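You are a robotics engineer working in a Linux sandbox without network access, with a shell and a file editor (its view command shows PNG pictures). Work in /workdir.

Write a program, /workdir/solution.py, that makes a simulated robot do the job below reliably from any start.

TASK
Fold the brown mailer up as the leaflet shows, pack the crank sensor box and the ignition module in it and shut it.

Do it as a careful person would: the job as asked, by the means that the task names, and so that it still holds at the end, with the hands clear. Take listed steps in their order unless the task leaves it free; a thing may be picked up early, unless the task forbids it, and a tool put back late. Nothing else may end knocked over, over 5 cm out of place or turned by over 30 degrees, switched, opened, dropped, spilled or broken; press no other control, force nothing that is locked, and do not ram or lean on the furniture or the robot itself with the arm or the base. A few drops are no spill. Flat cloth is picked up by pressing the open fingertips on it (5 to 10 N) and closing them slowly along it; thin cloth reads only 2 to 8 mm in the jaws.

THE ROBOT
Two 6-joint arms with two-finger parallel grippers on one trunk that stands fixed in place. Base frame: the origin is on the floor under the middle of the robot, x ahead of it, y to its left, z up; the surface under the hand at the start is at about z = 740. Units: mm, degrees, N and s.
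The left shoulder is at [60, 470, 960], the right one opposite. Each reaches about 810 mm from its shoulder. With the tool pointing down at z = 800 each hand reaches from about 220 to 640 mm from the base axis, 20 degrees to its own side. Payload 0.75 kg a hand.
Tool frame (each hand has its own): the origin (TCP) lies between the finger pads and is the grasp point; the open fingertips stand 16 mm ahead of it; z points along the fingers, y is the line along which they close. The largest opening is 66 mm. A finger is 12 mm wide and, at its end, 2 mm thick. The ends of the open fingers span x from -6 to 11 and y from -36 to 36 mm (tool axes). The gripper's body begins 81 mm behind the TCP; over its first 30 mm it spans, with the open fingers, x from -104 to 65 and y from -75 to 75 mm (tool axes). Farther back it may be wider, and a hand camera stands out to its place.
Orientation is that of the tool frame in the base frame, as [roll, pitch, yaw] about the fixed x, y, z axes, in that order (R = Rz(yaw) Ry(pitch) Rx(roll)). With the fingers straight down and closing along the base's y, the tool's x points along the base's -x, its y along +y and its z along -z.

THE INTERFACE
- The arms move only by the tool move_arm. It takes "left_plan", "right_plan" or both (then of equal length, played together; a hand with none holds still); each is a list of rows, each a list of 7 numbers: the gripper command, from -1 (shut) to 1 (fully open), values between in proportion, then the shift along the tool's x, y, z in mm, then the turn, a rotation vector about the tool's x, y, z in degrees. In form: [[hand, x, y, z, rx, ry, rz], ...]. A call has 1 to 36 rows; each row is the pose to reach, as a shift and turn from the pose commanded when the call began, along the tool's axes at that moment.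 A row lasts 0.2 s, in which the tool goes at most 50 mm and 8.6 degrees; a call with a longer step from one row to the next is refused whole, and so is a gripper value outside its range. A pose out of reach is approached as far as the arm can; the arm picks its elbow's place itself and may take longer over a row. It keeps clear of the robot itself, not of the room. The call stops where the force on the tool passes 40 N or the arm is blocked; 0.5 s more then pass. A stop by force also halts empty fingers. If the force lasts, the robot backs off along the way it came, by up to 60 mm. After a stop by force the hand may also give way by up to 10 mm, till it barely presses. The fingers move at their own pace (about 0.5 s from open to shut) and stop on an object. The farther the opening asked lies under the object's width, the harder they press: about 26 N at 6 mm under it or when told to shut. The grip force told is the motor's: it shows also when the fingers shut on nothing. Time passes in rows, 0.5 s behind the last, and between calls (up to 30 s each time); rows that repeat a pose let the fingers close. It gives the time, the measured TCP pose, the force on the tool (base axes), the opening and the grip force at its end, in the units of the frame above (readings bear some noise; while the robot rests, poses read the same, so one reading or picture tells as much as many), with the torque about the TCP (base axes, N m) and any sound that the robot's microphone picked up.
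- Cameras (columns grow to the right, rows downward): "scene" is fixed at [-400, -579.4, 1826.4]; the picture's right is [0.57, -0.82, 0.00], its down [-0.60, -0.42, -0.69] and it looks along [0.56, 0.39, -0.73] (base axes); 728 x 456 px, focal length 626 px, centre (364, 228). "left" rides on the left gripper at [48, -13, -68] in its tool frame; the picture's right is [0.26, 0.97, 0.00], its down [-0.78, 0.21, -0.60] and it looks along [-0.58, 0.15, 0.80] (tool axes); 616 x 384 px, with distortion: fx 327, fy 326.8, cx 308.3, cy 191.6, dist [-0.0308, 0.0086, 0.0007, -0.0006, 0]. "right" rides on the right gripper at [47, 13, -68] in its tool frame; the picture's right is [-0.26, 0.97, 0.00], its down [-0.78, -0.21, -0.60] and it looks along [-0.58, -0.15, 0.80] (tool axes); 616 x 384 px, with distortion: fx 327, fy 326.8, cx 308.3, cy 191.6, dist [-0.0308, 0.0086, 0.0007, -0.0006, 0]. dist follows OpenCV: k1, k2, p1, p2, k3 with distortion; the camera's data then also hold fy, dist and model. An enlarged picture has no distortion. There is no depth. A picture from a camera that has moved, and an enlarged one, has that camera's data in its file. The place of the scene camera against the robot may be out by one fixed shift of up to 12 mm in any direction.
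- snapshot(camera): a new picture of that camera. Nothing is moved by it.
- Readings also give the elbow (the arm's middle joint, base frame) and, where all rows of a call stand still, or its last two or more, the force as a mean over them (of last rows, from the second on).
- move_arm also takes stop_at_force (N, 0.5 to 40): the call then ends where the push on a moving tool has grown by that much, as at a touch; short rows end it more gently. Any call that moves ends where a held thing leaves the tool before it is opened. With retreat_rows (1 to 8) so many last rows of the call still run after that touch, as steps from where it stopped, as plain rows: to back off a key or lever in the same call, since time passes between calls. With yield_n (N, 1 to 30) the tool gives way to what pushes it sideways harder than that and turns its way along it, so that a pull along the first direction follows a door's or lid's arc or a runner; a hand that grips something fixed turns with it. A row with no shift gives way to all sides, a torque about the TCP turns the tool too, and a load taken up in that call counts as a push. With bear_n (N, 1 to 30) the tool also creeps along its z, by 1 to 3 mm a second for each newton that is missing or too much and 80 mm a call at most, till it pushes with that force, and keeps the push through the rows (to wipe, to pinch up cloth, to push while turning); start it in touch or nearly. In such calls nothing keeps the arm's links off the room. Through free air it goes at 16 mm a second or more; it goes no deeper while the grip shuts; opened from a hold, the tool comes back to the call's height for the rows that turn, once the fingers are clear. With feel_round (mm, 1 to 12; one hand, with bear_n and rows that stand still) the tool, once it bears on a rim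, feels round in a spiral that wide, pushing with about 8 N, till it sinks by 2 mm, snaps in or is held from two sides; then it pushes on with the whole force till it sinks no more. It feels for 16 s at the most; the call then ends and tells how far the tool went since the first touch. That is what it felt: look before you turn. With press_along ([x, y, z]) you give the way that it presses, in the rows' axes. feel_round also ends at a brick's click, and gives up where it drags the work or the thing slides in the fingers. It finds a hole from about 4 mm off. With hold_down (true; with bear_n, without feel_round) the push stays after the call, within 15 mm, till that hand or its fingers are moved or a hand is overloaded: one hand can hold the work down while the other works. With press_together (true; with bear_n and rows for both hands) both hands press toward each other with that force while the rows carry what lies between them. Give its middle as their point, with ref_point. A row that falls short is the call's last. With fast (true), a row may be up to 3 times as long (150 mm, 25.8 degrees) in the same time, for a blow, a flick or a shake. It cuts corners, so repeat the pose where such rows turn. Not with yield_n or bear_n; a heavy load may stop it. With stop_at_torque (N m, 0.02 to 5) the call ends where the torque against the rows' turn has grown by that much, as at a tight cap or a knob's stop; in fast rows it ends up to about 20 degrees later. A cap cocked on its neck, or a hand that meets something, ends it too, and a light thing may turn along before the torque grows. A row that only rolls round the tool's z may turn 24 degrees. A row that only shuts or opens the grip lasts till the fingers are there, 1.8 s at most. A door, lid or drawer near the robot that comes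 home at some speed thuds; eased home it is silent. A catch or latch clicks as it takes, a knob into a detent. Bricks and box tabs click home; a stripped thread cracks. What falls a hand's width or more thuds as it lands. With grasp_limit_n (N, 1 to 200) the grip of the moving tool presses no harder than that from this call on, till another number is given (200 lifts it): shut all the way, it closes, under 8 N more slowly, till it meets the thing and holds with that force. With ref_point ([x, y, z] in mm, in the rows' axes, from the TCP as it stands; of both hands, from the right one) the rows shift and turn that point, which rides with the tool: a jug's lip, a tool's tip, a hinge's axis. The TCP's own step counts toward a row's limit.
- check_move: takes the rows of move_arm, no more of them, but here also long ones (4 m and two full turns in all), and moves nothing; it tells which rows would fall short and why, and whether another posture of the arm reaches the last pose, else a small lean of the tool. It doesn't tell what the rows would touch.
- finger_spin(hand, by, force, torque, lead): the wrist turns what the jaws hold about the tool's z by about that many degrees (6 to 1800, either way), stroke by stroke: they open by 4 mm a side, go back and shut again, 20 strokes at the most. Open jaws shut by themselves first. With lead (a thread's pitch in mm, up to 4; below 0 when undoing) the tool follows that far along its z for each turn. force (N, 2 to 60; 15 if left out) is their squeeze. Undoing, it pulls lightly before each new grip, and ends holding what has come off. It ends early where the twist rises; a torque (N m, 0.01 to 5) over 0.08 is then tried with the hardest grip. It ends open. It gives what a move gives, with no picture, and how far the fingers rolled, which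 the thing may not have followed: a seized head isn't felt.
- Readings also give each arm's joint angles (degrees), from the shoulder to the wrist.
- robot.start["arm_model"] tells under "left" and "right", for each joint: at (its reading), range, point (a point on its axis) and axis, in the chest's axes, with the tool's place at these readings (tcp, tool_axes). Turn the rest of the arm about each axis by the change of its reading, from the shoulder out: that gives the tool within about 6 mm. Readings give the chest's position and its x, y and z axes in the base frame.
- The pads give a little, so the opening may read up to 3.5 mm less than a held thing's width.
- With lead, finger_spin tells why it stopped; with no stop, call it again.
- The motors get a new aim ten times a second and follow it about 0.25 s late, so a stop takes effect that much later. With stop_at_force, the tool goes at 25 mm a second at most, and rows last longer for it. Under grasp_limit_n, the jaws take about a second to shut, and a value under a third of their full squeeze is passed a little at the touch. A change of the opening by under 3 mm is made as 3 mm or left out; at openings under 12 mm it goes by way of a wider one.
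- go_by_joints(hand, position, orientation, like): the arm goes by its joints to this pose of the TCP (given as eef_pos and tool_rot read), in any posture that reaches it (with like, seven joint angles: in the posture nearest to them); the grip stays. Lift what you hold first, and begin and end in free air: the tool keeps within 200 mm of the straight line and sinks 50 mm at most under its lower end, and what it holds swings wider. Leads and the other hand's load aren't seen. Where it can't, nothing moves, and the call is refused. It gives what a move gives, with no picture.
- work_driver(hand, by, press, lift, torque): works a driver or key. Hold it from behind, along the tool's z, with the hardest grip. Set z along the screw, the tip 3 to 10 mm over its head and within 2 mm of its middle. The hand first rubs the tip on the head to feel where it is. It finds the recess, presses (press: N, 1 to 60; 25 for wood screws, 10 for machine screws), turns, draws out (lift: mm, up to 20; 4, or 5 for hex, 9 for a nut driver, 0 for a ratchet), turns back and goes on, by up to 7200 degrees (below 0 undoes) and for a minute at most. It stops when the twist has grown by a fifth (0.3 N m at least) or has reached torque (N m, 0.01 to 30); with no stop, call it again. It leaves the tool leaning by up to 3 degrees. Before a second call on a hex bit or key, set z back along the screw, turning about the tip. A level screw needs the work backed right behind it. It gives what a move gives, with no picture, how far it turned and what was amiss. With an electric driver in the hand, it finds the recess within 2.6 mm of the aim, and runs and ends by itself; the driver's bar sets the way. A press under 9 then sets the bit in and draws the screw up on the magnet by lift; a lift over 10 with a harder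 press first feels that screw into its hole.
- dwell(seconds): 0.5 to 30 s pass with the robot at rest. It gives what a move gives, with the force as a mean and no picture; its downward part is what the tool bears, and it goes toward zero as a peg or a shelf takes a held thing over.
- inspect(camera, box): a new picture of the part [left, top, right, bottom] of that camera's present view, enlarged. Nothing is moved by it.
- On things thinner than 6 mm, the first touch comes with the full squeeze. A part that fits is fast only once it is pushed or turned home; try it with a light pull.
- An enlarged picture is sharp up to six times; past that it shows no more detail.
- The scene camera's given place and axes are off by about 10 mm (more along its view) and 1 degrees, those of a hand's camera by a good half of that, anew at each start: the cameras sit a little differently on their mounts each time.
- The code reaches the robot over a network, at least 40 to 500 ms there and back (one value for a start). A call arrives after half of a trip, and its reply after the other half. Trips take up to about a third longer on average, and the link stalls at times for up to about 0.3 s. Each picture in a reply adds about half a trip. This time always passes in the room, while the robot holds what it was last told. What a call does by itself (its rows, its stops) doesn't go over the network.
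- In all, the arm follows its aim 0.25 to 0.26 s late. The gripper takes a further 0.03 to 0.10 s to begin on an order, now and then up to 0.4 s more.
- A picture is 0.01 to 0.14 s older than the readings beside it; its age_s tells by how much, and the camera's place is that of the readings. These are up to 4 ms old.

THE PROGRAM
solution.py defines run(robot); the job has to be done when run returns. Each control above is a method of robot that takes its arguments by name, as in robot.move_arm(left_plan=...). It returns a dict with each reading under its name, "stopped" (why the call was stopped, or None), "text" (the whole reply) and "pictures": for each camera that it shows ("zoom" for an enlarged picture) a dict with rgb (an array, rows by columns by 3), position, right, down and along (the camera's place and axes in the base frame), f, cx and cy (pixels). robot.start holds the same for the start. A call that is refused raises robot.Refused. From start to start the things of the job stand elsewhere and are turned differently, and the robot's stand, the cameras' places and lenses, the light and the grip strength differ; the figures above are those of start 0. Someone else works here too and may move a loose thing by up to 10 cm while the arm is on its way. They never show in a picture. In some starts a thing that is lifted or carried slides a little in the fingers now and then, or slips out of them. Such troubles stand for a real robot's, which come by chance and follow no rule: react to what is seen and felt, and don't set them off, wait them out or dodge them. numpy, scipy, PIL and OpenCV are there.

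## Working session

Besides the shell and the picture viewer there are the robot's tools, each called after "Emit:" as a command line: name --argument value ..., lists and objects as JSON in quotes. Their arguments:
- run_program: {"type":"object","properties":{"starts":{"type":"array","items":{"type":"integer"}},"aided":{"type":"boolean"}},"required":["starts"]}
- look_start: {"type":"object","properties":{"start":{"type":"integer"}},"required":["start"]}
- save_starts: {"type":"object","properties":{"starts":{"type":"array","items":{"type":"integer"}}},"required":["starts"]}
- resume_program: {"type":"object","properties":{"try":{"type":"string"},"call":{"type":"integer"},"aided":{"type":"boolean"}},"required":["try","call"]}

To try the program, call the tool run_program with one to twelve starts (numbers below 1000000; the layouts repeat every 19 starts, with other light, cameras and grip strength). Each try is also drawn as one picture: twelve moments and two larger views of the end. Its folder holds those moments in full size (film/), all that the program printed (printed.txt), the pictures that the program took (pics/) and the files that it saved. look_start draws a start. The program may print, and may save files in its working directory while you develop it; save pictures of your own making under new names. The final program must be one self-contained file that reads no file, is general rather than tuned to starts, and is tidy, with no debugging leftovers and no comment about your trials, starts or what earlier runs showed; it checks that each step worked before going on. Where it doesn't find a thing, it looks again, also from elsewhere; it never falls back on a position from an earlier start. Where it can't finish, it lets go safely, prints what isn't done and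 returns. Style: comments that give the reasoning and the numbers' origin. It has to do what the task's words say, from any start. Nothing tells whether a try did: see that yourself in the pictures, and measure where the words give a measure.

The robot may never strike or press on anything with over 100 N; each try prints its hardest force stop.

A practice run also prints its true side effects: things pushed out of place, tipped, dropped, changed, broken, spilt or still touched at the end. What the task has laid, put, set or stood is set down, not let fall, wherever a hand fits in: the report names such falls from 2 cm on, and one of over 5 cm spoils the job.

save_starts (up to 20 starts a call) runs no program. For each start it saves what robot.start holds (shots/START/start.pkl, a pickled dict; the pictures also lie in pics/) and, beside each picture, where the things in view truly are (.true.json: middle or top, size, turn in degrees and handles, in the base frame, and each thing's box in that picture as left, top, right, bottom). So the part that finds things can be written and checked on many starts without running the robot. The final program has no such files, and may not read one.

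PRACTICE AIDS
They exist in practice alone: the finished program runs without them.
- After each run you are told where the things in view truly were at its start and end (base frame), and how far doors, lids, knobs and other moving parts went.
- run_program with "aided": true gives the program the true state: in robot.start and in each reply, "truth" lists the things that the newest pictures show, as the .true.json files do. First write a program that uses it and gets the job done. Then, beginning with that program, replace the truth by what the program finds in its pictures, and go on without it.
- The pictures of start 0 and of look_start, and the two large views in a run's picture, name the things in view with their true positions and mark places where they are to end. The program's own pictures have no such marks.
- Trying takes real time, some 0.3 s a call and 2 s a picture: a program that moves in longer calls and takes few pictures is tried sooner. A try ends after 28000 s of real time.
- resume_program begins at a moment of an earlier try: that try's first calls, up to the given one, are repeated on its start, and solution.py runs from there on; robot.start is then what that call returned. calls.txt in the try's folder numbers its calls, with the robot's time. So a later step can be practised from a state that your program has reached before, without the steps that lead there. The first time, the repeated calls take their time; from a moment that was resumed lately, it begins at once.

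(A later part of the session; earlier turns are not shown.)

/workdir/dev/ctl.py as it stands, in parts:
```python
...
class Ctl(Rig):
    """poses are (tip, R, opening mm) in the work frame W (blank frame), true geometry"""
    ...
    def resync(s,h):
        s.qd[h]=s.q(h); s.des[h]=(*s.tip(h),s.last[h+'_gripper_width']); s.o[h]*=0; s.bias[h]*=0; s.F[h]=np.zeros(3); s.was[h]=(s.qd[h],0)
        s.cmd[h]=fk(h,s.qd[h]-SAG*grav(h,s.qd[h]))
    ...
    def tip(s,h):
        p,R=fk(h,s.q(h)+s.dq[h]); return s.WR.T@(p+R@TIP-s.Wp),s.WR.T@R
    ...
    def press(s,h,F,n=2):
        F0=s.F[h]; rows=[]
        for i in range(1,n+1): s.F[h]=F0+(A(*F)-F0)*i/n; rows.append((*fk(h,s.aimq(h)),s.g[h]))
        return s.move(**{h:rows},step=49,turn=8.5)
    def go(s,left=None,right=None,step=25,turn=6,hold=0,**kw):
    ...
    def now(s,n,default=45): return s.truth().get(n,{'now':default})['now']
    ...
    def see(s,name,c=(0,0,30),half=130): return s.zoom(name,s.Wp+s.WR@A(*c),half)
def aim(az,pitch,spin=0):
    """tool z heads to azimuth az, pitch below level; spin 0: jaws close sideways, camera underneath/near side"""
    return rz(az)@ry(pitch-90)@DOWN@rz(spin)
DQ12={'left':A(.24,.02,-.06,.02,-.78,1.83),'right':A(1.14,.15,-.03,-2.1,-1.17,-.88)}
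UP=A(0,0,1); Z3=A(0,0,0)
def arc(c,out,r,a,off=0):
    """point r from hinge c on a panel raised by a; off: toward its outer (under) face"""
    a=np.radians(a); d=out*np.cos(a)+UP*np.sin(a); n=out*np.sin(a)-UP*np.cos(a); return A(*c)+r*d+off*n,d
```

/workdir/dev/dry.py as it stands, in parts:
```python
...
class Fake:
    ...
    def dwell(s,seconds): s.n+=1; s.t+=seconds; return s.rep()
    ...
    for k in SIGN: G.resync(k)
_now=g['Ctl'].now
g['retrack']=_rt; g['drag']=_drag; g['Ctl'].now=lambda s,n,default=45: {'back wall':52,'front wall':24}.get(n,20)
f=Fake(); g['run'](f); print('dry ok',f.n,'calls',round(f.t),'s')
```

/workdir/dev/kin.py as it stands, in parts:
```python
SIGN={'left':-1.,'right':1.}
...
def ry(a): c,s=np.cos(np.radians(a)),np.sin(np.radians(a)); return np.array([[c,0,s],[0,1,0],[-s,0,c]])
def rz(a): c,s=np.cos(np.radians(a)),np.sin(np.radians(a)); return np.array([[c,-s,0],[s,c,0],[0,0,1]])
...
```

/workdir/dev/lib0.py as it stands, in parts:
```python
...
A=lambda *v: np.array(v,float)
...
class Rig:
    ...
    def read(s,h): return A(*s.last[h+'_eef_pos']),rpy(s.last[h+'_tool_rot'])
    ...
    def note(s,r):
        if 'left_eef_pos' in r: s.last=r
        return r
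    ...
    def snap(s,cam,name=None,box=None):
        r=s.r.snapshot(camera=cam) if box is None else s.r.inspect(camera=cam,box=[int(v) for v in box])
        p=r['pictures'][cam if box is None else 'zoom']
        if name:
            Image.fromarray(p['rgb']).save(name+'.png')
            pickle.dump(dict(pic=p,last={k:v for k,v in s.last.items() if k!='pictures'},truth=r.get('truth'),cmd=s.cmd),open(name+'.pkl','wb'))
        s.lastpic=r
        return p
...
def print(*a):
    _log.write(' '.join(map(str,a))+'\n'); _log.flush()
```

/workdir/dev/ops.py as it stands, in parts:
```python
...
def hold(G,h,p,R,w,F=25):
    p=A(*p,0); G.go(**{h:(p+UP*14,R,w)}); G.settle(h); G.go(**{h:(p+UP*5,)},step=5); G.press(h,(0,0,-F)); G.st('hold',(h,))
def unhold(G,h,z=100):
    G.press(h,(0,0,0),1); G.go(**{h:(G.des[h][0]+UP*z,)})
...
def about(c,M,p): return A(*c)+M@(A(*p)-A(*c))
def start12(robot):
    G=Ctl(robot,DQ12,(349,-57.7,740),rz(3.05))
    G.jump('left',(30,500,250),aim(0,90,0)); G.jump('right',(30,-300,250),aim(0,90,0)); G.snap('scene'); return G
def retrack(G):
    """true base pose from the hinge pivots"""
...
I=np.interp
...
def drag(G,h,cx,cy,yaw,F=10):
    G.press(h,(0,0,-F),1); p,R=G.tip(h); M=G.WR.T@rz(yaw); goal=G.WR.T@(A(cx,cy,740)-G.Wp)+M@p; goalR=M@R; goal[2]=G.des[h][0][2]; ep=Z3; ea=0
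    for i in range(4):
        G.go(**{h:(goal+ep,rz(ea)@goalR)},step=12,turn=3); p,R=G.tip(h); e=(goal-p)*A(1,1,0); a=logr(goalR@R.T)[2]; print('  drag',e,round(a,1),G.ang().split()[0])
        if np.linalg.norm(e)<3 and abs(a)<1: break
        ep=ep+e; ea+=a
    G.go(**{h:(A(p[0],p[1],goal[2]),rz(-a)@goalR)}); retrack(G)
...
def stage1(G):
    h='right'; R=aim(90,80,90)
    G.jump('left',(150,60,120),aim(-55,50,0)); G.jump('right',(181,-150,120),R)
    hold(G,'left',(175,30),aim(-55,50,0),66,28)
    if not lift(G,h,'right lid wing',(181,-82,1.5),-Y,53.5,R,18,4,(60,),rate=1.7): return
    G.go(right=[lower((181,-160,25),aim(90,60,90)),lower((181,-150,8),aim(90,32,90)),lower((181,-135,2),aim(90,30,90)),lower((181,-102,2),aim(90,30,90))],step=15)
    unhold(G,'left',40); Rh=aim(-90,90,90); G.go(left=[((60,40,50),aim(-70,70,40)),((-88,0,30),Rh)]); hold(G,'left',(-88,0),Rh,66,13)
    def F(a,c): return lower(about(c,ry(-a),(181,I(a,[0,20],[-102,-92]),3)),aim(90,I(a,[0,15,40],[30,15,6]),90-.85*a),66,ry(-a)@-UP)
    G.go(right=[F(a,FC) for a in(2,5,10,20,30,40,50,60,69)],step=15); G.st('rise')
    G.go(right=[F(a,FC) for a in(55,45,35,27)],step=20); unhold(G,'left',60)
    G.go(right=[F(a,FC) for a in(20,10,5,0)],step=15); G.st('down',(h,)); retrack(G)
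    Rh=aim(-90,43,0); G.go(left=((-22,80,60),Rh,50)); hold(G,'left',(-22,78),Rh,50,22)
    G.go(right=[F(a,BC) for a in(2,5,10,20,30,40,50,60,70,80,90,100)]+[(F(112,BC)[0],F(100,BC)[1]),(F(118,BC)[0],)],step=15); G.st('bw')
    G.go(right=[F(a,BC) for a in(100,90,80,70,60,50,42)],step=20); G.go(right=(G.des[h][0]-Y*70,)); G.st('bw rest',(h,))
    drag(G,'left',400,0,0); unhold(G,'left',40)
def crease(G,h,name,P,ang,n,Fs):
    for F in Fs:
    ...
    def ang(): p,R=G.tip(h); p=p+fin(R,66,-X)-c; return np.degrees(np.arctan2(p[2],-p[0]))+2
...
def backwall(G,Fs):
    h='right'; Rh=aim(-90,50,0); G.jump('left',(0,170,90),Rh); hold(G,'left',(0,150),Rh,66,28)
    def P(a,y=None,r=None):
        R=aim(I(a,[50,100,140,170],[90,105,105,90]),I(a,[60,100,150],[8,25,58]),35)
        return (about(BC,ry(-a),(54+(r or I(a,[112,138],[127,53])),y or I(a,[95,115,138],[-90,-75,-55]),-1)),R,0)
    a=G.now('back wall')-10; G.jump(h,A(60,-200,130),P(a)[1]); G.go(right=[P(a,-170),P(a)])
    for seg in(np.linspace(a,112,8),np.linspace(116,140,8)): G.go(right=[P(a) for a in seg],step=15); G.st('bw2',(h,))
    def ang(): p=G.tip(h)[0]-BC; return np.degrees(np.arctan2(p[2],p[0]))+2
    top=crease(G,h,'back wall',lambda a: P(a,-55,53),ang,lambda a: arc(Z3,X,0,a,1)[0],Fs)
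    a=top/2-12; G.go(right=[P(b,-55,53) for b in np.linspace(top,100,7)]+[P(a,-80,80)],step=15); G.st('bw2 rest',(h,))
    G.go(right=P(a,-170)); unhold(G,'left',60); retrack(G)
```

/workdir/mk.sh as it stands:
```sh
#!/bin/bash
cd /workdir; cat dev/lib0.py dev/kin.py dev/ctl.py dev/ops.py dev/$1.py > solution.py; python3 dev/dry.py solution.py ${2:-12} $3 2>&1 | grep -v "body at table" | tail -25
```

```bash
cd /workdir; cut -c1-260 runs/024_start12/log.txt | tail -22; echo; cut -c1-260 runs/025_start12/log.txt | tail -24; cat dev/flat.py dev/a3.py
```

```text
   extra {'right hand out of reach, approached as far as the arm can': "row 4 (row 4: the arm would meet the robot's body; short by 19.0 mm and 1.0 degrees)"}
   extra {'right hand out of reach, approached as far as the arm can': "row 1 (row 1: the arm would meet the robot's body; short by 6.0 mm and 1.0 degrees)"}
fw        t=98 | R [-93.2 -56.3  65.1] e=[-108.6    1.7   21.2] F=[-0. -1.  6.] w=66 B[-1  0  2]/-0/0 BW=21
   extra {'right hand out of reach, approached as far as the arm can': "row 5 (row 5: the arm would meet the robot's body; short by 7.0 mm and 0.0 degrees)"}
fw rest   t=100 | R [-117.7  -62.1   78. ] e=[-68.   -4.1  16.4] F=[ 4.  4. -1.] w=65 B[-1  0  2]/-0/0 BW=21
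fw        t=104 | R [-54.1 -59.8  51.3] e=[-75.9  -1.8  22.9] F=[-2. -3.  1.] w=66 B[-1  0  2]/-0/0 BW=21
fw rest   t=106 | R [-119.6  -56.4   86.2] e=[-77.8   1.6  21.6] F=[ 0.  2. -1.] w=66 B[-1  0  2]/-0/0 BW=21
fw        t=109 | R [-51.6 -58.8  39.3] e=[-74.4  -0.8  23.3] F=[-1. -3.  1.] w=66 B[-1  0  1]/-0/0 BW=21
fw rest   t=112 | R [-113.3  -57.1   86.1] e=[-77.7   0.9  20.1] F=[-0.  4. -1.] w=66 B[-1  0  1]/-0/0 BW=21
fw        t=115 | R [-53.4 -59.   31.3] e=[-75.1  -1.   23.6] F=[-1. -3.  1.] w=66 B[-1  0  1]/-0/0 BW=21
fw rest   t=117 | R [-110.2  -57.1   87.7] e=[-78.9   0.9  21.2] F=[ 1.  2. -1.] w=66 B[-1  0  1]/-0/0 BW=21
  retrack [-1.   0.4  0. ] 0.0
hold      t=130 | L [  1.2 150.    6. ] e=[ 1.2 -0.   1. ] F=[ 3. -3. 28.] w=66 B[ 1 -1  2]/-0/0 BW=21
bw2       t=142 | R [ 13.  -78.6 119.9] e=[ 4.3 -1.3 -0.3] F=[ 5. -0. -2.] w=0 B[ 1 -1  2]/-0/0 BW=110 LBE=-1 LFE=1 LWT=2 L=5 RLW=17
bw2       t=144 | R [ 24.4 -56.5  39.8] e=[ 8.3 -1.5  5.6] F=[ 1. -3.  4.] w=0 B[ 1 -1  2]/-0/0 BW=135 LBE=-1 LFE=1 LWT=2 L=2 RBE=-1 RLW=17
bw2       t=146 | R [ 31.1 -58.7  29.7] e=[25.9 -3.7 17.1] F=[9. 1. 5.] w=0 B[ 1 -1  2]/-0/0 BW=139 LBE=-5 LFE=1 LWT=2 L=2 RBE=-5 RLW=17
bw2 rest  t=149 | R [ 84.9 -80.2  76.9] e=[ 1.2 -0.2  1. ] F=[ 1. -1.  2.] w=0 B[ 1 -1  2]/-0/0 BW=74 LBE=-1 LFE=1 LWT=2 L=1 RBE=-1 RLW=17
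bw2       t=152 | R [ 10.2 -78.6 119.4] e=[ 1.5 -1.4 -0.8] F=[ 3.  1. -2.] w=0 B[ 1 -1  2]/-0/0 BW=113 LBE=-1 LFE=1 LWT=2 L=2 RBE=-1 RLW=17
bw2       t=154 | R [ 23.5 -55.7  39.5] e=[ 7.3 -0.7  5.3] F=[ 0. -2.  4.] w=0 B[ 1 -1  2]/-0/0 BW=136 LBE=-2 LFE=1 LWT=2 L=2 RBE=-2 RLW=17
bw2       t=156 | R [ 35.3 -57.3  19.9] e=[31.3 -2.3 20.3] F=[ 8. -1. 12.] w=0 B[-5 -2  1]/-1/0 BW=139 LBE=-6 LFE=1 L=2 RBE=-6 RLW=17
bw2 rest  t=160 | R [ 74.4 -81.   78.3] e=[ 0.6 -1.  -0.8] F=[ 3.  2. -3.] w=0 B[-5 -2  2]/-1/0 BW=78 LBE=-1 LFE=1 L=1 RBE=-1 RLW=17
  retrack [-3.3 -2.5  0. ] -1.5

  retrack [-0.8 -0.7  0. ] -1.0
hold      t=66 | L [-22.8  75.8   6.7] e=[-0.8 -2.2  1.7] F=[ 2. -2. 24.] w=51 B[ 0 -1  1]/-0/0 FW=26 L=1 RLW=20 TF=-1
bw        t=71 | L [-23.6  75.7   6.7] e=[-1.6 -2.3  1.7] F=[ 1. -1. 24.] w=51 | R [-34.  -95.6 108.1] e=[ 5.7 -3.   1.1] F=[ 3. -1.  3.] w=66 B[-3 -1  1]/-2/0 BW=110 FW=26 LLW=-4 LOW=1 RLW=33
bw rest   t=76 | R [ 130.  -160.7  113. ] e=[ 2.1 -1.5 -1.5] F=[ 3.  0. -3.] w=66 B[-3 -1  1]/-2/0 BW=49 FW=26 LLW=-1 LOW=1 L=1 RLW=20 TF=-1
  drag [-1.4  1.3 -0. ] -0.3 B[-3
  retrack [-3.1  1.2  0. ] -2.6
hold      t=93 | L [35.8 58.4  2.9] e=[-0.2  0.4 -2.1] F=[-1.  2. 22.] w=66 B[1 0 1]/-0/0 BW=48 FW=26 LBE=-1 LLW=-1 L=1 RLW=20 TF=-1
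   extra {'right hand out of reach, approached as far as the arm can': "row 7 (row 7: the arm would meet the robot's body; short by 4.0 mm and 0.0 degrees)"}
   STOP short
fw0       t=99 | R [-87.6 -58.9  45.2] e=[0. 0. 0.] F=[0. 0. 1.] w=66 B[1 0 1]/-0/0 BW=48 FW=26 LBE=-1 LLW=-1 L=1
   extra {'right hand out of reach, approached as far as the arm can': "row 1 (row 1: the arm would meet the robot's body; short by 4.0 mm and 0.0 degrees)"}
   STOP short
fw        t=100 | R [-82.3 -59.1  35.6] e=[0. 0. 0.] F=[-1. -2.  3.] w=66 B[1 0 1]/-0/0 BW=48 FW=26 LBE=-1 LLW=-1 L=1
   extra {'right hand out of reach, approached as far as the arm can': "row 1 (row 1: the arm would meet the robot's body; short by 17.0 mm and 2.0 degrees)"}
   STOP short
  crease 5 23 [-82.3 -59.   35.4] [-1. -2.  5.] B[1 0 1]/-0/0 BW=48 FW=26 LBE=-1 LLW=-1 L=1
  crease 9 28 [-73.3 -50.5  38.9] [-12.  -9.  19.] B[1 0 1]/-0/0 BW=48 FW=32 LBE=-1 LLW=-1 L=1
  crease 13 35 [-66.4 -50.2  43.3] [-4.  1.  1.] B[1 0 1]/-0/0 BW=48 FW=39 LBE=-1 LLW=-1 L=1
  crease 17 52 [-53.2 -53.7  50.8] [-2.  2. -2.] B[1 0 1]/-0/0 BW=48 FW=52 LBE=-1 LLW=-1 L=1
  crease 21 85 [-31.6 -58.1  64.8] [-1.  4. -6.] B[ 5 -2  2]/2/1 BW=48 FW=75 LBE=-1 LLW=-1 L=1
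  crease 25 126 [ 10.  -74.1  73.8] [-3. -2. -4.] B[26 -6  2]/14/0 BW=47 FW=87 LBE=-1 LLW=-1
fw rest   t=109 | R [-53.7 -59.   48.4] e=[ 3.2 -1.  -4.5] F=[0. 1. 1.] w=66 B[26 -6  2]/14/0 BW=47 FW=44 LBE=-1 LLW=-1
  retrack [26.  -6.1  0. ] 14.0
hold      t=123 | L [  0.1 150.8   5.8] e=[0.1 0.8 0.8] F=[-1. -3. 31.] w=66 B[ 1 -1  2]/1/0 BW=47 FW=44 LBE=-1 LLW=-1
from scipy.ndimage import map_coordinates
HALF=[(-107,0),(-110,7),(-117,10),(-117,89.8),(-115.3,89.8),(-114,115),(-100,139),(-61,139),(-57,135),(-55.4,135),(-55.4,156.3),(-51.5,156.3),(-48.7,223.3),(-39,223.3),(-36.5,226.5),(-20,226.5),(-17.5,223.3),
 (17.5,223.3),(20,226.5),(36.5,226.5),(39,223.3),(48.7,223.3),(51.5,156.3),(55.4,156.3),(55.4,135),(57,135),(61,139),(100,139),(114,115),(115.3,89.8),(117,89.8),(117,82),(120,82),(124,97),(132,109),(147,123),(165,135.5),(197,135.5),(214,82),(221.6,82),(221.6,77.5),(259,77.5),(268,75),(275,68),(277.6,59),(277.6,0)]
def outline_samples(step=4.0):
    P=np.array(HALF+[(x,-y) for x,y in HALF[-2:0:-1]],float); pts=[];nr=[]
    for a,b in zip(P,np.roll(P,-1,0)):
        L=np.linalg.norm(b-a)
        if L<9: continue
        t=(b-a)/L; k=max(1,int((L-4)/step))
        for f in (np.arange(k)+0.5)/k*(L-4)+2: pts.append(a+f*t); nr.append((-t[1],t[0]))
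    return np.array(pts),np.array(nr)
OUT_P,OUT_N=outline_samples()
def campose(c): return np.array(c['position'],float),Rot.from_matrix(np.column_stack([c['right'],c['down'],c['along']])).as_matrix()
def project(c,p,R,P):
    d=(P-p)@R; z=np.maximum(d[...,2],1e-3); x=d[...,0]/z; y=d[...,1]/z
    if 'dist' in c:
        k1,k2,p1,p2,k3=c['dist']; r2=np.minimum(x*x+y*y,3); s=1+k1*r2+k2*r2*r2
        x,y=x*s+2*p1*x*y+p2*(r2+2*x*x),y*s+p1*(r2+2*y*y)+2*p2*x*y
    return np.stack([c['cx']+c['f']*x,c['cy']+c.get('fy',c['f'])*y],-1)
def samp(im,uv): return map_coordinates(im,[uv[...,1]-0.5,uv[...,0]-0.5],order=1,mode='nearest')
def fit_flat(c,p,R,reach=(40,25,15,8,5,3,3)):
    """camera pose in the blank's frame (z=0: table)"""
    rgb=cv2.GaussianBlur(c['rgb'].astype(np.float32),(0,0),0.7); H,W=rgb.shape[:2]
    lum=rgb.mean(2); tan=(rgb[...,0]-rgb[...,2])/(lum+20)
    P=np.c_[OUT_P,np.full(len(OUT_P),3.0)]; N=np.c_[OUT_N,np.zeros(len(OUT_P))]; p0,R0=p.copy(),R.copy()
    for r in reach:
        uv=project(c,p,R,P); t=project(c,p,R,P+np.cross(N,A(0,0,1)))-uv; n=np.c_[t[:,1],-t[:,0]]; n/=np.linalg.norm(n,axis=1)[:,None]+1e-9
        n*=np.sign(((project(c,p,R,P+N)-uv)*n).sum(1))[:,None]
        s=np.arange(-r-3,r+3.1,0.5); X=uv[:,None]+s[None,:,None]*n[:,None]
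        ins=(X[...,0]>1)&(X[...,0]<W-1)&(X[...,1]>1)&(X[...,1]<H-1)
        T=samp(tan,X); Lm=samp(lum,X)
        ok=ins[:,:-12]&ins[:,12:]&(T[:,:-12]>0.18)&(T[:,12:]<T[:,:-12]-0.08)&(Lm[:,12:]>45)&(Lm[:,:-12]>90)
        g=(Lm[:,4:-8]-Lm[:,8:-4])*ok; k=np.argmax(g*(1-0.3*np.abs(s[6:-6])/r),1); i=np.arange(len(k)); good=(g[i,k]>8)&(k>0)&(k<g.shape[1]-1)&(((P-p)@R)[:,2]>30)
        gg=(Lm[:,4:-8]-Lm[:,8:-4]); kk=np.clip(k,1,g.shape[1]-2); a,b,d=gg[i,kk-1],gg[i,kk],gg[i,kk+1]
        off=s[6:-6][k]+0.5*np.clip(0.5*(a-d)/np.minimum(a-2*b+d,-1e-6),-1,1)
        tgt=(uv+off[:,None]*n)[good]; ng=n[good]; Pg=P[good]
        if good.sum()<10: return None
        for it in range(4):
            f=lambda x:((project(c,p+x[:3],rotv(x[3:])@R,Pg)-tgt)*ng).sum(1)
            e=f(np.zeros(6)); J=np.column_stack([(f(np.eye(6)[j]*0.01)-e)/0.01 for j in range(6)])
            sg=max(0.5,r/5); w=1/(1+(e/sg)**2)/sg**2; pr=A(*[1/15**2]*3,*[1/5**2]*3)*10
            Hs=J.T@(J*w[:,None]); x=-np.linalg.solve(Hs+np.diag(pr*(1 if r>5 else 0.1)),J.T@(w*e)+pr*(1 if r>5 else 0.1)*np.r_[p-p0,logr(R@R0.T)])
            p=p+x[:3]; R=rotv(x[3:])@R
    return dict(p=p,R=R,n=int((np.abs(e)<1.5).sum()),rms=float(np.sqrt(np.mean(np.minimum(e*e,4)))),H=Hs,P=Pg,tgt=tgt,nrm=ng,e=e,idx=np.where(good)[0])
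def draw_flat(c,p,R,fit=None):
    im=c['rgb'].copy(); P=np.array(HALF+[(x,-y) for x,y in HALF[-2:0:-1]],float); P=np.c_[P,np.full(len(P),3.)]
    cv2.polylines(im,[np.int32((project(c,p,R,P)-0.5)*16)],True,(255,0,0),1,cv2.LINE_AA,4)
    if fit:
        for u in fit['tgt']: cv2.circle(im,(int(u[0]),int(u[1])),1,(0,200,0),-1)
    return im
for f in('lib0','kin','flat'): exec(open(f'dev/{f}.py').read())
from scipy.optimize import least_squares
np.set_printoptions(precision=2)
D=pickle.load(open('/tmp/cal.pkl','rb'))
Bp,BR=A(349,-57.7,740),rz(3.05)
def grav(h,q):
    p,R,P,Z=fk(h,q,True)
    ms=[(0.8,(P[1]+P[2])/2+A(0,0,30),2),(0.7,(P[2]+P[3])/2,3),(0.85,P[3]+R@A(-10,0,85),6)]
    return np.array([sum(np.cross(c-P[j],A(0,0,-9.81*m))@Z[j] for m,c,k in ms if j<k)/1000 for j in range(6)])
for run in sorted({d['run'] for d in D}):
  for h in SIGN:
    S=[d for d in D if d['run']==run and d['h']==h]
    for d in S:
        d['tp'],d['tR']=A(*d['last'][h+'_eef_pos']),rpy(d['last'][h+'_tool_rot']); d['qq']=ik(h,d['tp'],d['tR']); d['g']=grav(h,d['qq'])
        cp,cR=campose(d['c']); d['mp'],d['mR']=d['tR'].T@(cp-d['tp']),d['tR'].T@cR
    mp=np.mean([d['mp'] for d in S],0); mR=Rot.from_matrix([d['mR'] for d in S]).mean().as_matrix()
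    def pose(x,d):
        p,R=fk(h,d['qq']+x[:6]+x[12:18]*d['g']); return BR.T@(p+R@(mp+x[6:9])-Bp),BR.T@R@rotv(x[9:12])@mR
    for mode in(0,1):
        def res(x):
            o=[]
            for d in S:
                p,R=pose(x,d); F=d['F']; e=np.r_[p-F['p'],logr(R@F['R'].T)]
                C=np.linalg.inv(F['H'])*20+np.diag([0.5**2]*3+[0.1**2]*3); o.append(np.linalg.cholesky(np.linalg.inv(C)).T@e)
            return np.r_[np.concatenate(o),x[:6]/3,x[6:9]/3,x[9:12]/1,x[12:]/(2 if mode else 1e-4)]
        r=least_squares(res,np.zeros(18)); x=r.x
        E=[]
        for d in S:
            p,R=pose(x,d); F=d['F']; Dl=F['R']@R.T; t=BR.T@(d['tp']-Bp); E.append(np.r_[F['p']+Dl@(t-p)-t,logr(Dl)])
        E=np.array(E)
        print(run[-2:],h,mode,f'cost {r.cost:.0f} dq',x[:6],'cam',x[6:12],'g',x[12:] if mode else '','\n      rms',np.sqrt((E**2).mean(0)))
```

View /workdir/runs/024_start12/film.png

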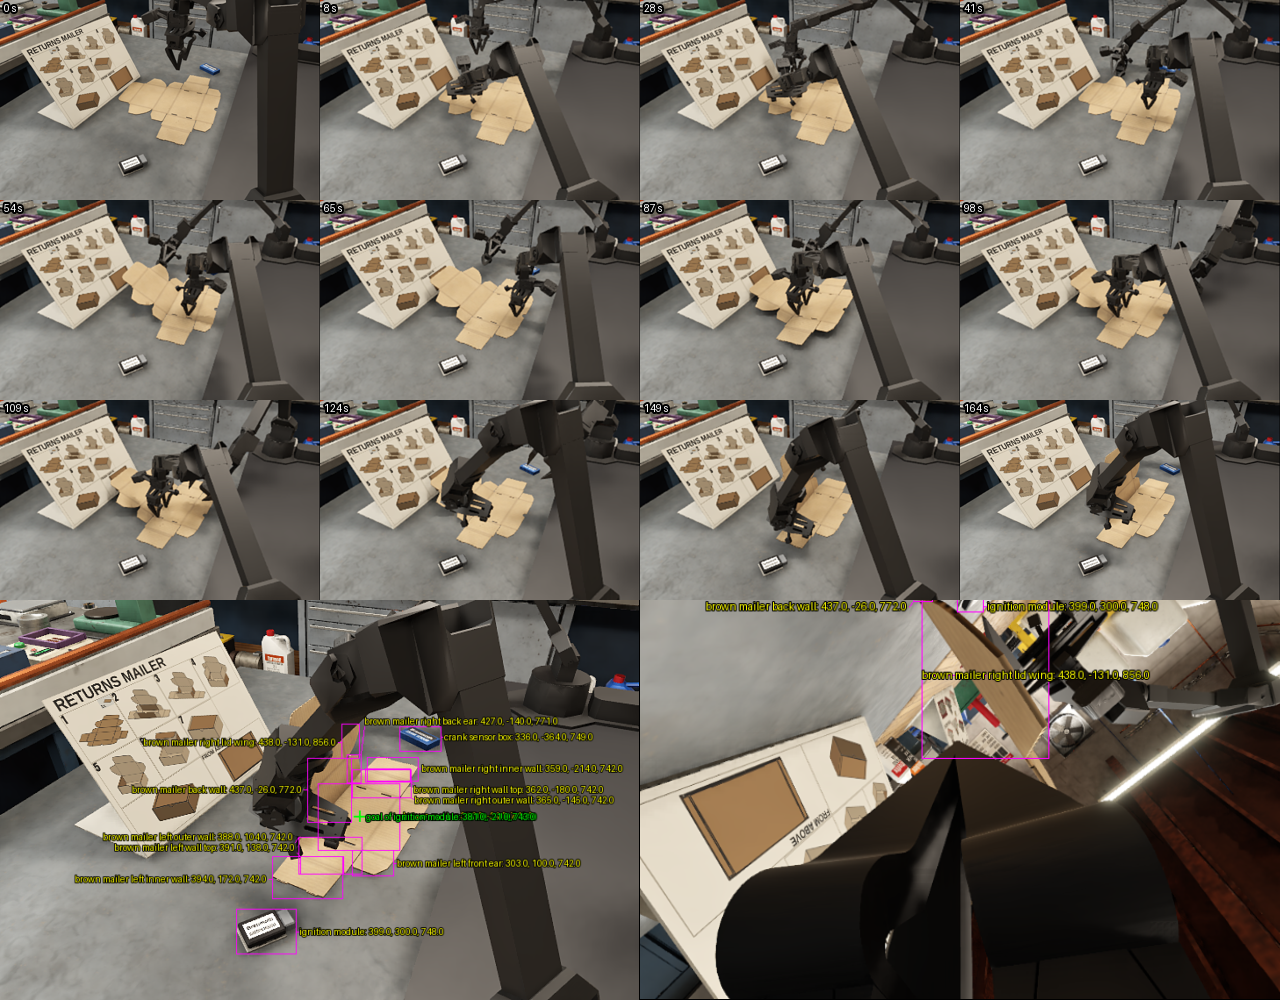

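```bash
cd /workdir; python3 - <<'E'
s=open('dev/ops.py').read()
s=s.replace("    drag(G,'left',400,0,0); unhold(G,'left',40)\n","    unhold(G,'left',60); retrack(G)\n")
s+='''
def shift(G,h,at,R,cx,cy,F=16):
    for i in range(3):
        d=G.WR.T@(A(cx,cy,740)-G.Wp)
        if np.linalg.norm(d)<8: break
        hold(G,h,at,R,66,F); G.go(**{h:(G.des[h][0]+d*1.15,)},step=10); G.press(h,(0,0,0),1); G.go(**{h:(G.tip(h)[0]+UP*30,)}); G.snap('scene'); retrack(G)
def resume(robot):
    G=Ctl(robot,DQ12,(349,-57.7,740),rz(3.05)); G.snap('scene'); G.note(robot.dwell(seconds=.5)); retrack(G); return G
'''
open('dev/ops.py','w').write(s)
E
cat > dev/e16.py <<'E'
def run(robot):
    G=start12(robot); stage1(G)
    R=aim(-90,90,0); G.go(left=[((0,150,80),R,66)]); shift(G,'left',(0,135),R,390,0); G.go(left=(G.des['left'][0]+A(0,60,60),))
    backwall(G,(5,10,15,20,25,30)); G.see('end',(0,0,80),200)
E
./mk.sh e16
```

```text
!! call 69: right body low 738.1130312727219
!! call 70: right body low 697.1383143409955
!! call 71: right body low 693.7669985453375
!! call 72: right body low 690.8448517673453
Traceback (most recent call last):
  File "/workdir/dev/dry.py", line 62, in <module>
    f=Fake(); g['run'](f); print('dry ok',f.n,'calls',round(f.t),'s')
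              ~~~~~~~~^^^
  File "solution.py", line 332, in run
    backwall(G,(5,10,15,20,25,30)); G.see('end',(0,0,80),200)
    ~~~~~~~~^^^^^^^^^^^^^^^^^^^^^^
  File "solution.py", line 319, in backwall
    a=top/2-12; G.go(right=[P(b,-55,53) for b in np.linspace(top,100,7)]+[P(a,-80,80)],step=15); G.st('bw2 rest',(h,))
                ~~~~^^^^^^^^^^^^^^^^^^^^^^^^^^^^^^^^^^^^^^^^^^^^^^^^^^^^^^^^^^^^^^^^^^^^^^^^^^^
  File "solution.py", line 176, in go
    f=j/k; s.F[h]=FF[h][0]*(1-f)+FF[h][1]*f; q=s.motor(h,a[0]+f*(b[0]-a[0]),a[1]@rotv(w*f),s.qd[h])
                                               ~~~~~~~^^^^^^^^^^^^^^^^^^^^^^^^^^^^^^^^^^^^^^^^^^^^^
  File "solution.py", line 149, in motor
    if q is None or np.any(q<QLO) or np.any(q>QHI): raise ValueError(f'out of reach {h} {p} {q}')
                                                    ^^^^^^^^^^^^^^^^^^^^^^^^^^^^^^^^^^^^^^^^^^^^^
ValueError: out of reach right [122.5 -80.  -39.8] [  16.4   71.8   79.6   97.9   76.6 -116.5]
```

```bash
cd /workdir; sed -i "s/^_now=g\['Ctl'\].now/g['SOFT']=SOFT*0\n_now=g['Ctl'].now/" dev/dry.py
cat >> dev/dry.py <<'E'
E
python3 - <<'E'
s=open('/workdir/dev/dry.py').read()
s=s.replace("g['retrack']=_rt; g['drag']=_drag;","""def _shift(G,h,at,R,cx,cy,F=16):
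    G.Wp=A(cx,cy,740); G.WR=rz(0)
    for k in SIGN: G.resync(k)
g['retrack']=_rt; g['drag']=_drag; g['shift']=_shift;""")
open('/workdir/dev/dry.py','w').write(s)
E
./mk.sh e16
```

```text
dry ok 56 calls 113 s
```

Emit:
run_program --starts '[12]' --aided true

```text
start 12: the program ran to its end; ended at 143 s after 96 calls; force stops 0; side effects: none; picture: runs/027_start12/film.png
truly, at the start (base frame, mm): brown mailer middle [349.0, -58.0, 741.0], turned -87.0 degrees; crank sensor box middle [336.0, -364.0, 749.0], turned 153.0 degrees; brown mailer inside top [353.0, -57.0, 743.0], turned -87.0 degrees; ignition module middle [399.0, 300.0, 748.0], turned -128.0 degrees; brown mailer left wall top middle [340.0, 102.0, 742.0], turned to -0.0 degrees (shut 90.0, open 0.0); brown mailer left outer wall middle [342.0, 67.0, 742.0], turned to -0.0 degrees (shut 90.0, open 0.0); brown mailer left inner wall middle [338.0, 136.0, 742.0], turned to -0.0 degrees (shut 90.0, open 0.0); brown mailer left front ear middle [259.0, 51.0, 742.0], turned to -0.0 degrees (shut 90.0, open 0.0); brown mailer left back ear middle [427.0, 60.0, 741.0], turned to 0.0 degrees (shut 90.0, open 0.0); brown mailer front wall middle [264.0, -62.0, 741.0], turned to 0.0 degrees (shut 90.0, open 0.0); brown mailer back wall middle [434.0, -53.0, 741.0], turned to -0.0 degrees (shut 90.0, open 0.0); brown mailer left lid wing middle [513.0, 57.0, 741.0], turned to 0.0 degrees (shut 90.0, open 0.0); brown mailer right inner wall middle [359.0, -252.0, 741.0], turned to -0.0 degrees (shut 90.0, open 0.0); brown mailer right wall top middle [358.0, -217.0, 741.0], turned to -0.0 degrees (shut 90.0, open 0.0); brown mailer right outer wall middle [356.0, -183.0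, 741.0], turned to -0.0 degrees (shut 90.0, open 0.0); brown mailer right front ear middle [271.0, -176.0, 741.0], turned to -0.0 degrees (shut 90.0, open 0.0)
truly, at the end (base frame, mm): brown mailer middle [378.0, -7.0, 742.0], turned -96.0 degrees; crank sensor box middle [336.0, -364.0, 749.0], turned 153.0 degrees; brown mailer inside top [382.0, -8.0, 743.0], turned -96.0 degrees; ignition module middle [399.0, 300.0, 748.0], turned -128.0 degrees; brown mailer left wall top middle [396.0, 152.0, 742.0], turned to 0.6 degrees (shut 90.0, open 0.0); brown mailer left outer wall middle [392.0, 117.0, 742.0], turned to -0.0 degrees (shut 90.0, open 0.0); brown mailer left inner wall middle [400.0, 186.0, 742.0], turned to -0.0 degrees (shut 90.0, open 0.0); brown mailer left lid wing middle [454.0, 90.0, 857.0], turned to -1.2 degrees (shut 90.0, open 0.0); brown mailer left back ear middle [453.0, 98.0, 771.0], turned to -13.8 degrees (shut 90.0, open 0.0); brown mailer right lid wing middle [423.0, -117.0, 857.0], turned to 17.9 degrees (shut 90.0, open 0.0); brown mailer left front ear middle [310.0, 115.0, 755.0], turned to 0.0 degrees (shut 90.0, open 0.0); brown mailer right back ear middle [428.0, -126.0, 771.0], turned to -13.8 degrees (shut 90.0, open 0.0); brown mailer right inner wall middle [357.0, -200.0, 742.0], turned to 0.0 degrees (shut 90.0, open 0.0); brown mailer right wall top middle [360.0, -166.0, 742.0], turned to 0.0 degrees (shut 90.0, open 0.0); brown mailer lid middle [442.0, -14.0, 857.0], turned to 1.2 degrees (shut 90.0, open 0.0); brown mailer back wall middle [435.0, -13.0, 773.0], turned to 84.4 degrees (shut 90.0, open 0.0)
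truly, parts that move: brown mailer left wall top turns from 90 (shut) to 0 (open) degrees: -0 at the start, -0 to 0.6 on the way, 0.6 at the end; brown mailer left outer wall turns from 90 (shut) to 0 (open) degrees: -0 at the start, -0.1 to 0.8 on the way, -0 at the end; brown mailer left inner wall turns from 90 (shut) to 0 (open) degrees: -0 at the start, -0 to -0 on the way, -0 at the end; brown mailer left front ear turns from 90 (shut) to 0 (open) degrees: -0 at the start, -0 to -0 on the way, 0 at the end; brown mailer left back ear turns from 90 (shut) to 0 (open) degrees: 0 at the start, -31.4 to 0.1 on the way, -13.8 at the end; brown mailer front wall turns from 90 (shut) to 0 (open) degrees: 0 at the start, 0 to 61.7 on the way, 25.6 at the end; brown mailer back wall turns from 90 (shut) to 0 (open) degrees: -0 at the start, -0 to 150.5 on the way, 84.4 at the end; brown mailer left lid wing turns from 90 (shut) to 0 (open) degrees: 0 at the start, -9.2 to 0.1 on the way, -1.2 at the end
```

```bash
cd /workdir; cd $(ls -d runs/* | tail -1); cut -c1-230 log.txt | tail -22
```

```text
  retrack [-2.   0.2  0. ] -1.3
hold      t=67 | L [-22.   76.7   6.8] e=[-0.  -1.3  1.8] F=[-0.  1. 27.] w=51 B[0 1 1]/0/0 FW=26 L=1 RLW=18 TF=-1
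bw        t=72 | L [-23.1  76.3   6.6] e=[-1.1 -1.7  1.6] F=[-1.  1. 24.] w=51 | R [-33.  -95.2 109.6] e=[ 6.7 -2.5  2.6] F=[ 3. -1.  3.] w=66 B[-1  0  1]/-1/0 BW=110 FW=26 LLW=-9 LOW=1 RLW=31
bw rest   t=77 | R [ 128.3 -160.7  113.1] e=[ 0.4 -1.5 -1.4] F=[ 4.  1. -2.] w=66 B[-1  0  1]/-1/0 BW=49 FW=26 LLW=-1 LOW=1 RLW=18
  retrack [-1.  -0.4  0. ] -0.6
hold      t=88 | L [ -0.1 136.5   2.6] e=[-0.1  1.5 -2.4] F=[-2.  1. 17.] w=66 B[0 0 2]/-0/0 BW=49 FW=26 LLW=-1 RLW=18
  retrack [25.4 51.6  0. ] -5.3
hold      t=97 | L [ -0.5 135.8   2.8] e=[-0.5  0.8 -2.2] F=[ 0. -2. 18.] w=66 B[0 0 2]/0/0 BW=44 FW=26 LLW=-1 RLW=18
  retrack [ 9.7 -0.3  0. ] -0.9
hold      t=106 | L [ -0.8 136.4   2.7] e=[-0.8  1.4 -2.3] F=[ 2. -1. 16.] w=66 B[0 0 2]/0/0 BW=44 FW=26 LLW=-1 RLW=18
  retrack [1.4 0.1 0. ] -0.2
hold      t=120 | L [ -1.3 148.3   6.3] e=[-1.3 -1.7  1.3] F=[ 0. -2. 27.] w=66 B[0 0 1]/0/0 BW=44 FW=26 LLW=-1 RLW=18
bw2       t=127 | R [ 13.6 -77.7 120.9] e=[ 4.8 -0.5  0.7] F=[ 4.  2. -2.] w=0 B[0 0 2]/0/0 BW=109 LLW=-1 LWT=1 L=4 RLW=18 TF=-1
bw2       t=129 | R [ 23.1 -56.5  42.9] e=[ 8.1 -1.5  5.4] F=[-1. -3.  3.] w=0 B[0 0 2]/0/0 BW=133 LLW=-1 LWT=1 L=2 RLW=18
  crease 5 133 [ 19.5 -56.   41.2] [4. 2. 6.] B[0 0 2]/0/0 BW=137 LBE=-2 LLW=-1 LWT=1 L=2 RBE=-2 RLW=18
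  crease 10 136 [ 16.9 -57.   39.7] [ 6. -1.  6.] B[0 0 2]/0/0 BW=140 LBE=-6 LLW=-1 LWT=1 L=2 RBE=-6 RLW=18
  crease 15 139 [ 14.4 -56.8  37.8] [10.  2.  8.] B[0 0 2]/0/0 BW=142 LBE=-11 LLW=-1 LWT=1 L=2 RBE=-11 RLW=18
  crease 20 143 [ 11.  -56.9  36. ] [11.  1. 12.] B[-1  0  1]/-1/0 BW=145 LBE=-18 LLW=-1 LWT=1 L=2 RBE=-18 RLW=18
  crease 25 147 [  9.1 -57.   33.4] [12.  2. 17.] B[-2  0  1]/-1/0 BW=148 LBE=-24 LLW=-1 LWT=1 L=2 RBE=-24 RLW=18
  crease 30 149 [  7.9 -57.3  31.6] [15.  3. 23.] B[-2  0  1]/-1/0 BW=150 LBE=-31 LLW=-1 LWT=1 L=2 RBE=-31 RLW=18
bw2 rest  t=139 | R [ 94.5 -80.7  71.6] e=[ 1.3 -0.7  0.4] F=[0. 1. 2.] w=0 B[-3  0  2]/-1/0 BW=84 LBE=-14 LLW=-1 LWT=1 L=1 RBE=-14 RLW=18
  retrack [-3.1 -0.1  0. ] -1.3
```

```bash
cd /workdir; grep -n "" runs/027_start12/calls.txt | sed -n '78,90p' | cut -c1-100
cat > dev/e17.py <<'E'
def run(robot):
    G=resume(robot); h='right'
    def P(a,y=None,r=None):
        R=aim(I(a,[50,100,140,170],[90,105,105,90]),I(a,[60,100,150],[8,25,58]),35)
        return (about(BC,ry(-a),(54+(r or I(a,[112,138],[127,53])),y or I(a,[95,115,138],[-90,-75,-55]),-1)),R,0)
    n=lambda a: arc(Z3,X,0,a,1)[0]
    def cyc(t,F=8):
        G.go(right=[P(b,-55,53) for b in np.linspace(100,140,6)]+[(*P(144,-55,53),-n(140)*F)],step=15,hold=1); a=G.now('back wall')
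        if t: G.note(robot.dwell(seconds=t))
        b=G.now('back wall'); G.go(right=[(*P(b,-55,53),Z3) for b in np.linspace(135,100,5)]+[P(60,-80,80)],step=15); r=G.now('back wall'); G.note(robot.dwell(seconds=3)); print('hold',t,a,b,'rest',r,G.now('back wall'))
        G.go(right=[P(80,-70,65),P(100,-55,53)],step=15)
    for t in(0,0,0,10,30,30,0): cyc(t)
    G.go(right=P(60,-80,80),step=15)
    for i in range(3): G.note(robot.dwell(seconds=30)); print(G.ang())
E
./mk.sh e17
```

```text
78:78 117.5 s move_arm
79:79 118.5 s move_arm
80:80 119.5 s move_arm
81:81 120.8 s go_by_joints
82:82 123.2 s move_arm
83:83 126.8 s move_arm
84:84 129.1 s move_arm
85:85 130.1 s move_arm
86:86 131.1 s move_arm
87:87 132.1 s move_arm
88:88 133.2 s move_arm
89:89 134.2 s move_arm
90:90 135.3 s move_arm
dry ok 37 calls 236 s
```

Emit:
resume_program --try "027_start12" --call 84 --aided true

```text
start 12: the program ran to its end; ended at 367 s after 37 calls; force stops 0; side effects: pk box left side is still touched; picture: runs/028_start12/film.png
truly, at the start (base frame, mm): brown mailer middle [349.0, -58.0, 741.0], turned -87.0 degrees; crank sensor box middle [336.0, -364.0, 749.0], turned 153.0 degrees; brown mailer inside top [353.0, -57.0, 743.0], turned -87.0 degrees; ignition module middle [399.0, 300.0, 748.0], turned -128.0 degrees; brown mailer left wall top middle [340.0, 102.0, 742.0], turned to -0.0 degrees (shut 90.0, open 0.0); brown mailer left outer wall middle [342.0, 67.0, 742.0], turned to -0.0 degrees (shut 90.0, open 0.0); brown mailer left inner wall middle [338.0, 136.0, 742.0], turned to -0.0 degrees (shut 90.0, open 0.0); brown mailer left front ear middle [259.0, 51.0, 742.0], turned to -0.0 degrees (shut 90.0, open 0.0); brown mailer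 left back ear middle [427.0, 60.0, 741.0], turned to 0.0 degrees (shut 90.0, open 0.0); brown mailer front wall middle [264.0, -62.0, 741.0], turned to 0.0 degrees (shut 90.0, open 0.0); brown mailer back wall middle [434.0, -53.0, 741.0], turned to -0.0 degrees (shut 90.0, open 0.0); brown mailer left lid wing middle [513.0, 57.0, 741.0], turned to 0.0 degrees (shut 90.0, open 0.0); brown mailer right inner wall middle [359.0, -252.0, 741.0], turned to -0.0 degrees (shut 90.0, open 0.0); brown mailer right wall top middle [358.0, -217.0, 741.0], turned to -0.0 degrees (shut 90.0, open 0.0); brown mailer right outer wall middle [356.0, -183.0, 741.0], turned to -0.0 degrees (shut 90.0, open 0.0); brown mailer right front ear middle [271.0, -176.0, 741.0], turned to -0.0 degrees (shut 90.0, open 0.0)
truly, at the end (base frame, mm): brown mailer middle [375.0, -7.0, 742.0], turned -98.0 degrees; brown mailer inside top [379.0, -8.0, 743.0], turned -98.0 degrees; ignition module middle [399.0, 300.0, 748.0], turned -128.0 degrees; brown mailer left wall top middle [396.0, 151.0, 741.0], turned to 0.7 degrees (shut 90.0, open 0.0); brown mailer left outer wall middle [391.0, 117.0, 741.0], turned to -0.1 degrees (shut 90.0, open 0.0); brown mailer left inner wall middle [400.0, 185.0, 742.0], turned to -0.0 degrees (shut 90.0, open 0.0); brown mailer right back ear middle [417.0, -127.0, 771.0], turned to -0.2 degrees (shut 90.0, open 0.0); brown mailer right lid wing middle [421.0, -117.0, 858.0], turned to 24.2 degrees (shut 90.0, open 0.0); brown mailer left back ear middle [447.0, 98.0, 771.0], turned to -1.0 degrees (shut 90.0, open 0.0); brown mailer left front ear middle [309.0, 116.0, 754.0], turned to 0.0 degrees (shut 90.0, open 0.0); brown mailer back wall middle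 [432.0, -15.0, 773.0], turned to 83.7 degrees (shut 90.0, open 0.0); brown mailer lid middle [444.0, -16.0, 856.0], turned to -3.6 degrees (shut 90.0, open 0.0); brown mailer right outer wall middle [358.0, -131.0, 742.0], turned to 0.0 degrees (shut 90.0, open 0.0); brown mailer left lid wing middle [458.0, 88.0, 856.0], turned to -1.1 degrees (shut 90.0, open 0.0); brown mailer right wall top middle [354.0, -166.0, 742.0], turned to 0.0 degrees (shut 90.0, open 0.0); brown mailer tuck flap middle [458.0, -18.0, 935.0], turned to -0.9 degrees (shut 90.0, open 0.0)
truly, parts that move: brown mailer left wall top turns from 90 (shut) to 0 (open) degrees: -0 at the start, -0 to 0.7 on the way, 0.7 at the end; brown mailer left outer wall turns from 90 (shut) to 0 (open) degrees: -0 at the start, -0.1 to 0.8 on the way, -0.1 at the end; brown mailer left inner wall turns from 90 (shut) to 0 (open) degrees: -0 at the start, -0 to -0 on the way, -0 at the end; brown mailer left front ear turns from 90 (shut) to 0 (open) degrees: -0 at the start, -0 to -0 on the way, 0 at the end; brown mailer left back ear turns from 90 (shut) to 0 (open) degrees: 0 at the start, -14.8 to 0.1 on the way, -1 at the end; brown mailer front wall turns from 90 (shut) to 0 (open) degrees: 0 at the start, 0 to 61.7 on the way, 25.6 at the end; brown mailer back wall turns from 90 (shut) to 0 (open) degrees: -0 at the start, -0 to 143.2 on the way, 83.7 at the end; brown mailer left lid wing turns from 90 (shut) to 0 (open) degrees: 0 at the start, -9.2 to 0.1 on the way, -1.1 at the end
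```

```bash
cd /workdir; cd $(ls -d runs/* | tail -1); cut -c1-230 log.txt | tail -22
```

```text
  retrack [35.  48.9  0. ] -8.3
hold 0 139.8 139.8 rest 74.5 74.4
hold 0 139.8 139.8 rest 77.1 77.1
hold 0 139.8 139.8 rest 78.7 78.7
hold 10 140.0 142.8 rest 83.8 83.8
hold 30 139.8 143.2 rest 84.3 84.3
hold 30 139.2 142.5 rest 84.3 84.3
hold 0 139.0 139.0 rest 83.8 83.8
B[-6 -1  2]/-2/0 BW=84 LBE=-1 LLW=-1 LWT=1 L=-4 RLW=24
B[-6 -1  2]/-3/0 BW=84 LBE=-1 LLW=-1 LWT=1 L=-4 RLW=24
B[-6 -1  2]/-3/0 BW=84 LBE=-1 LLW=-1 LWT=1 L=-4 RLW=24
```

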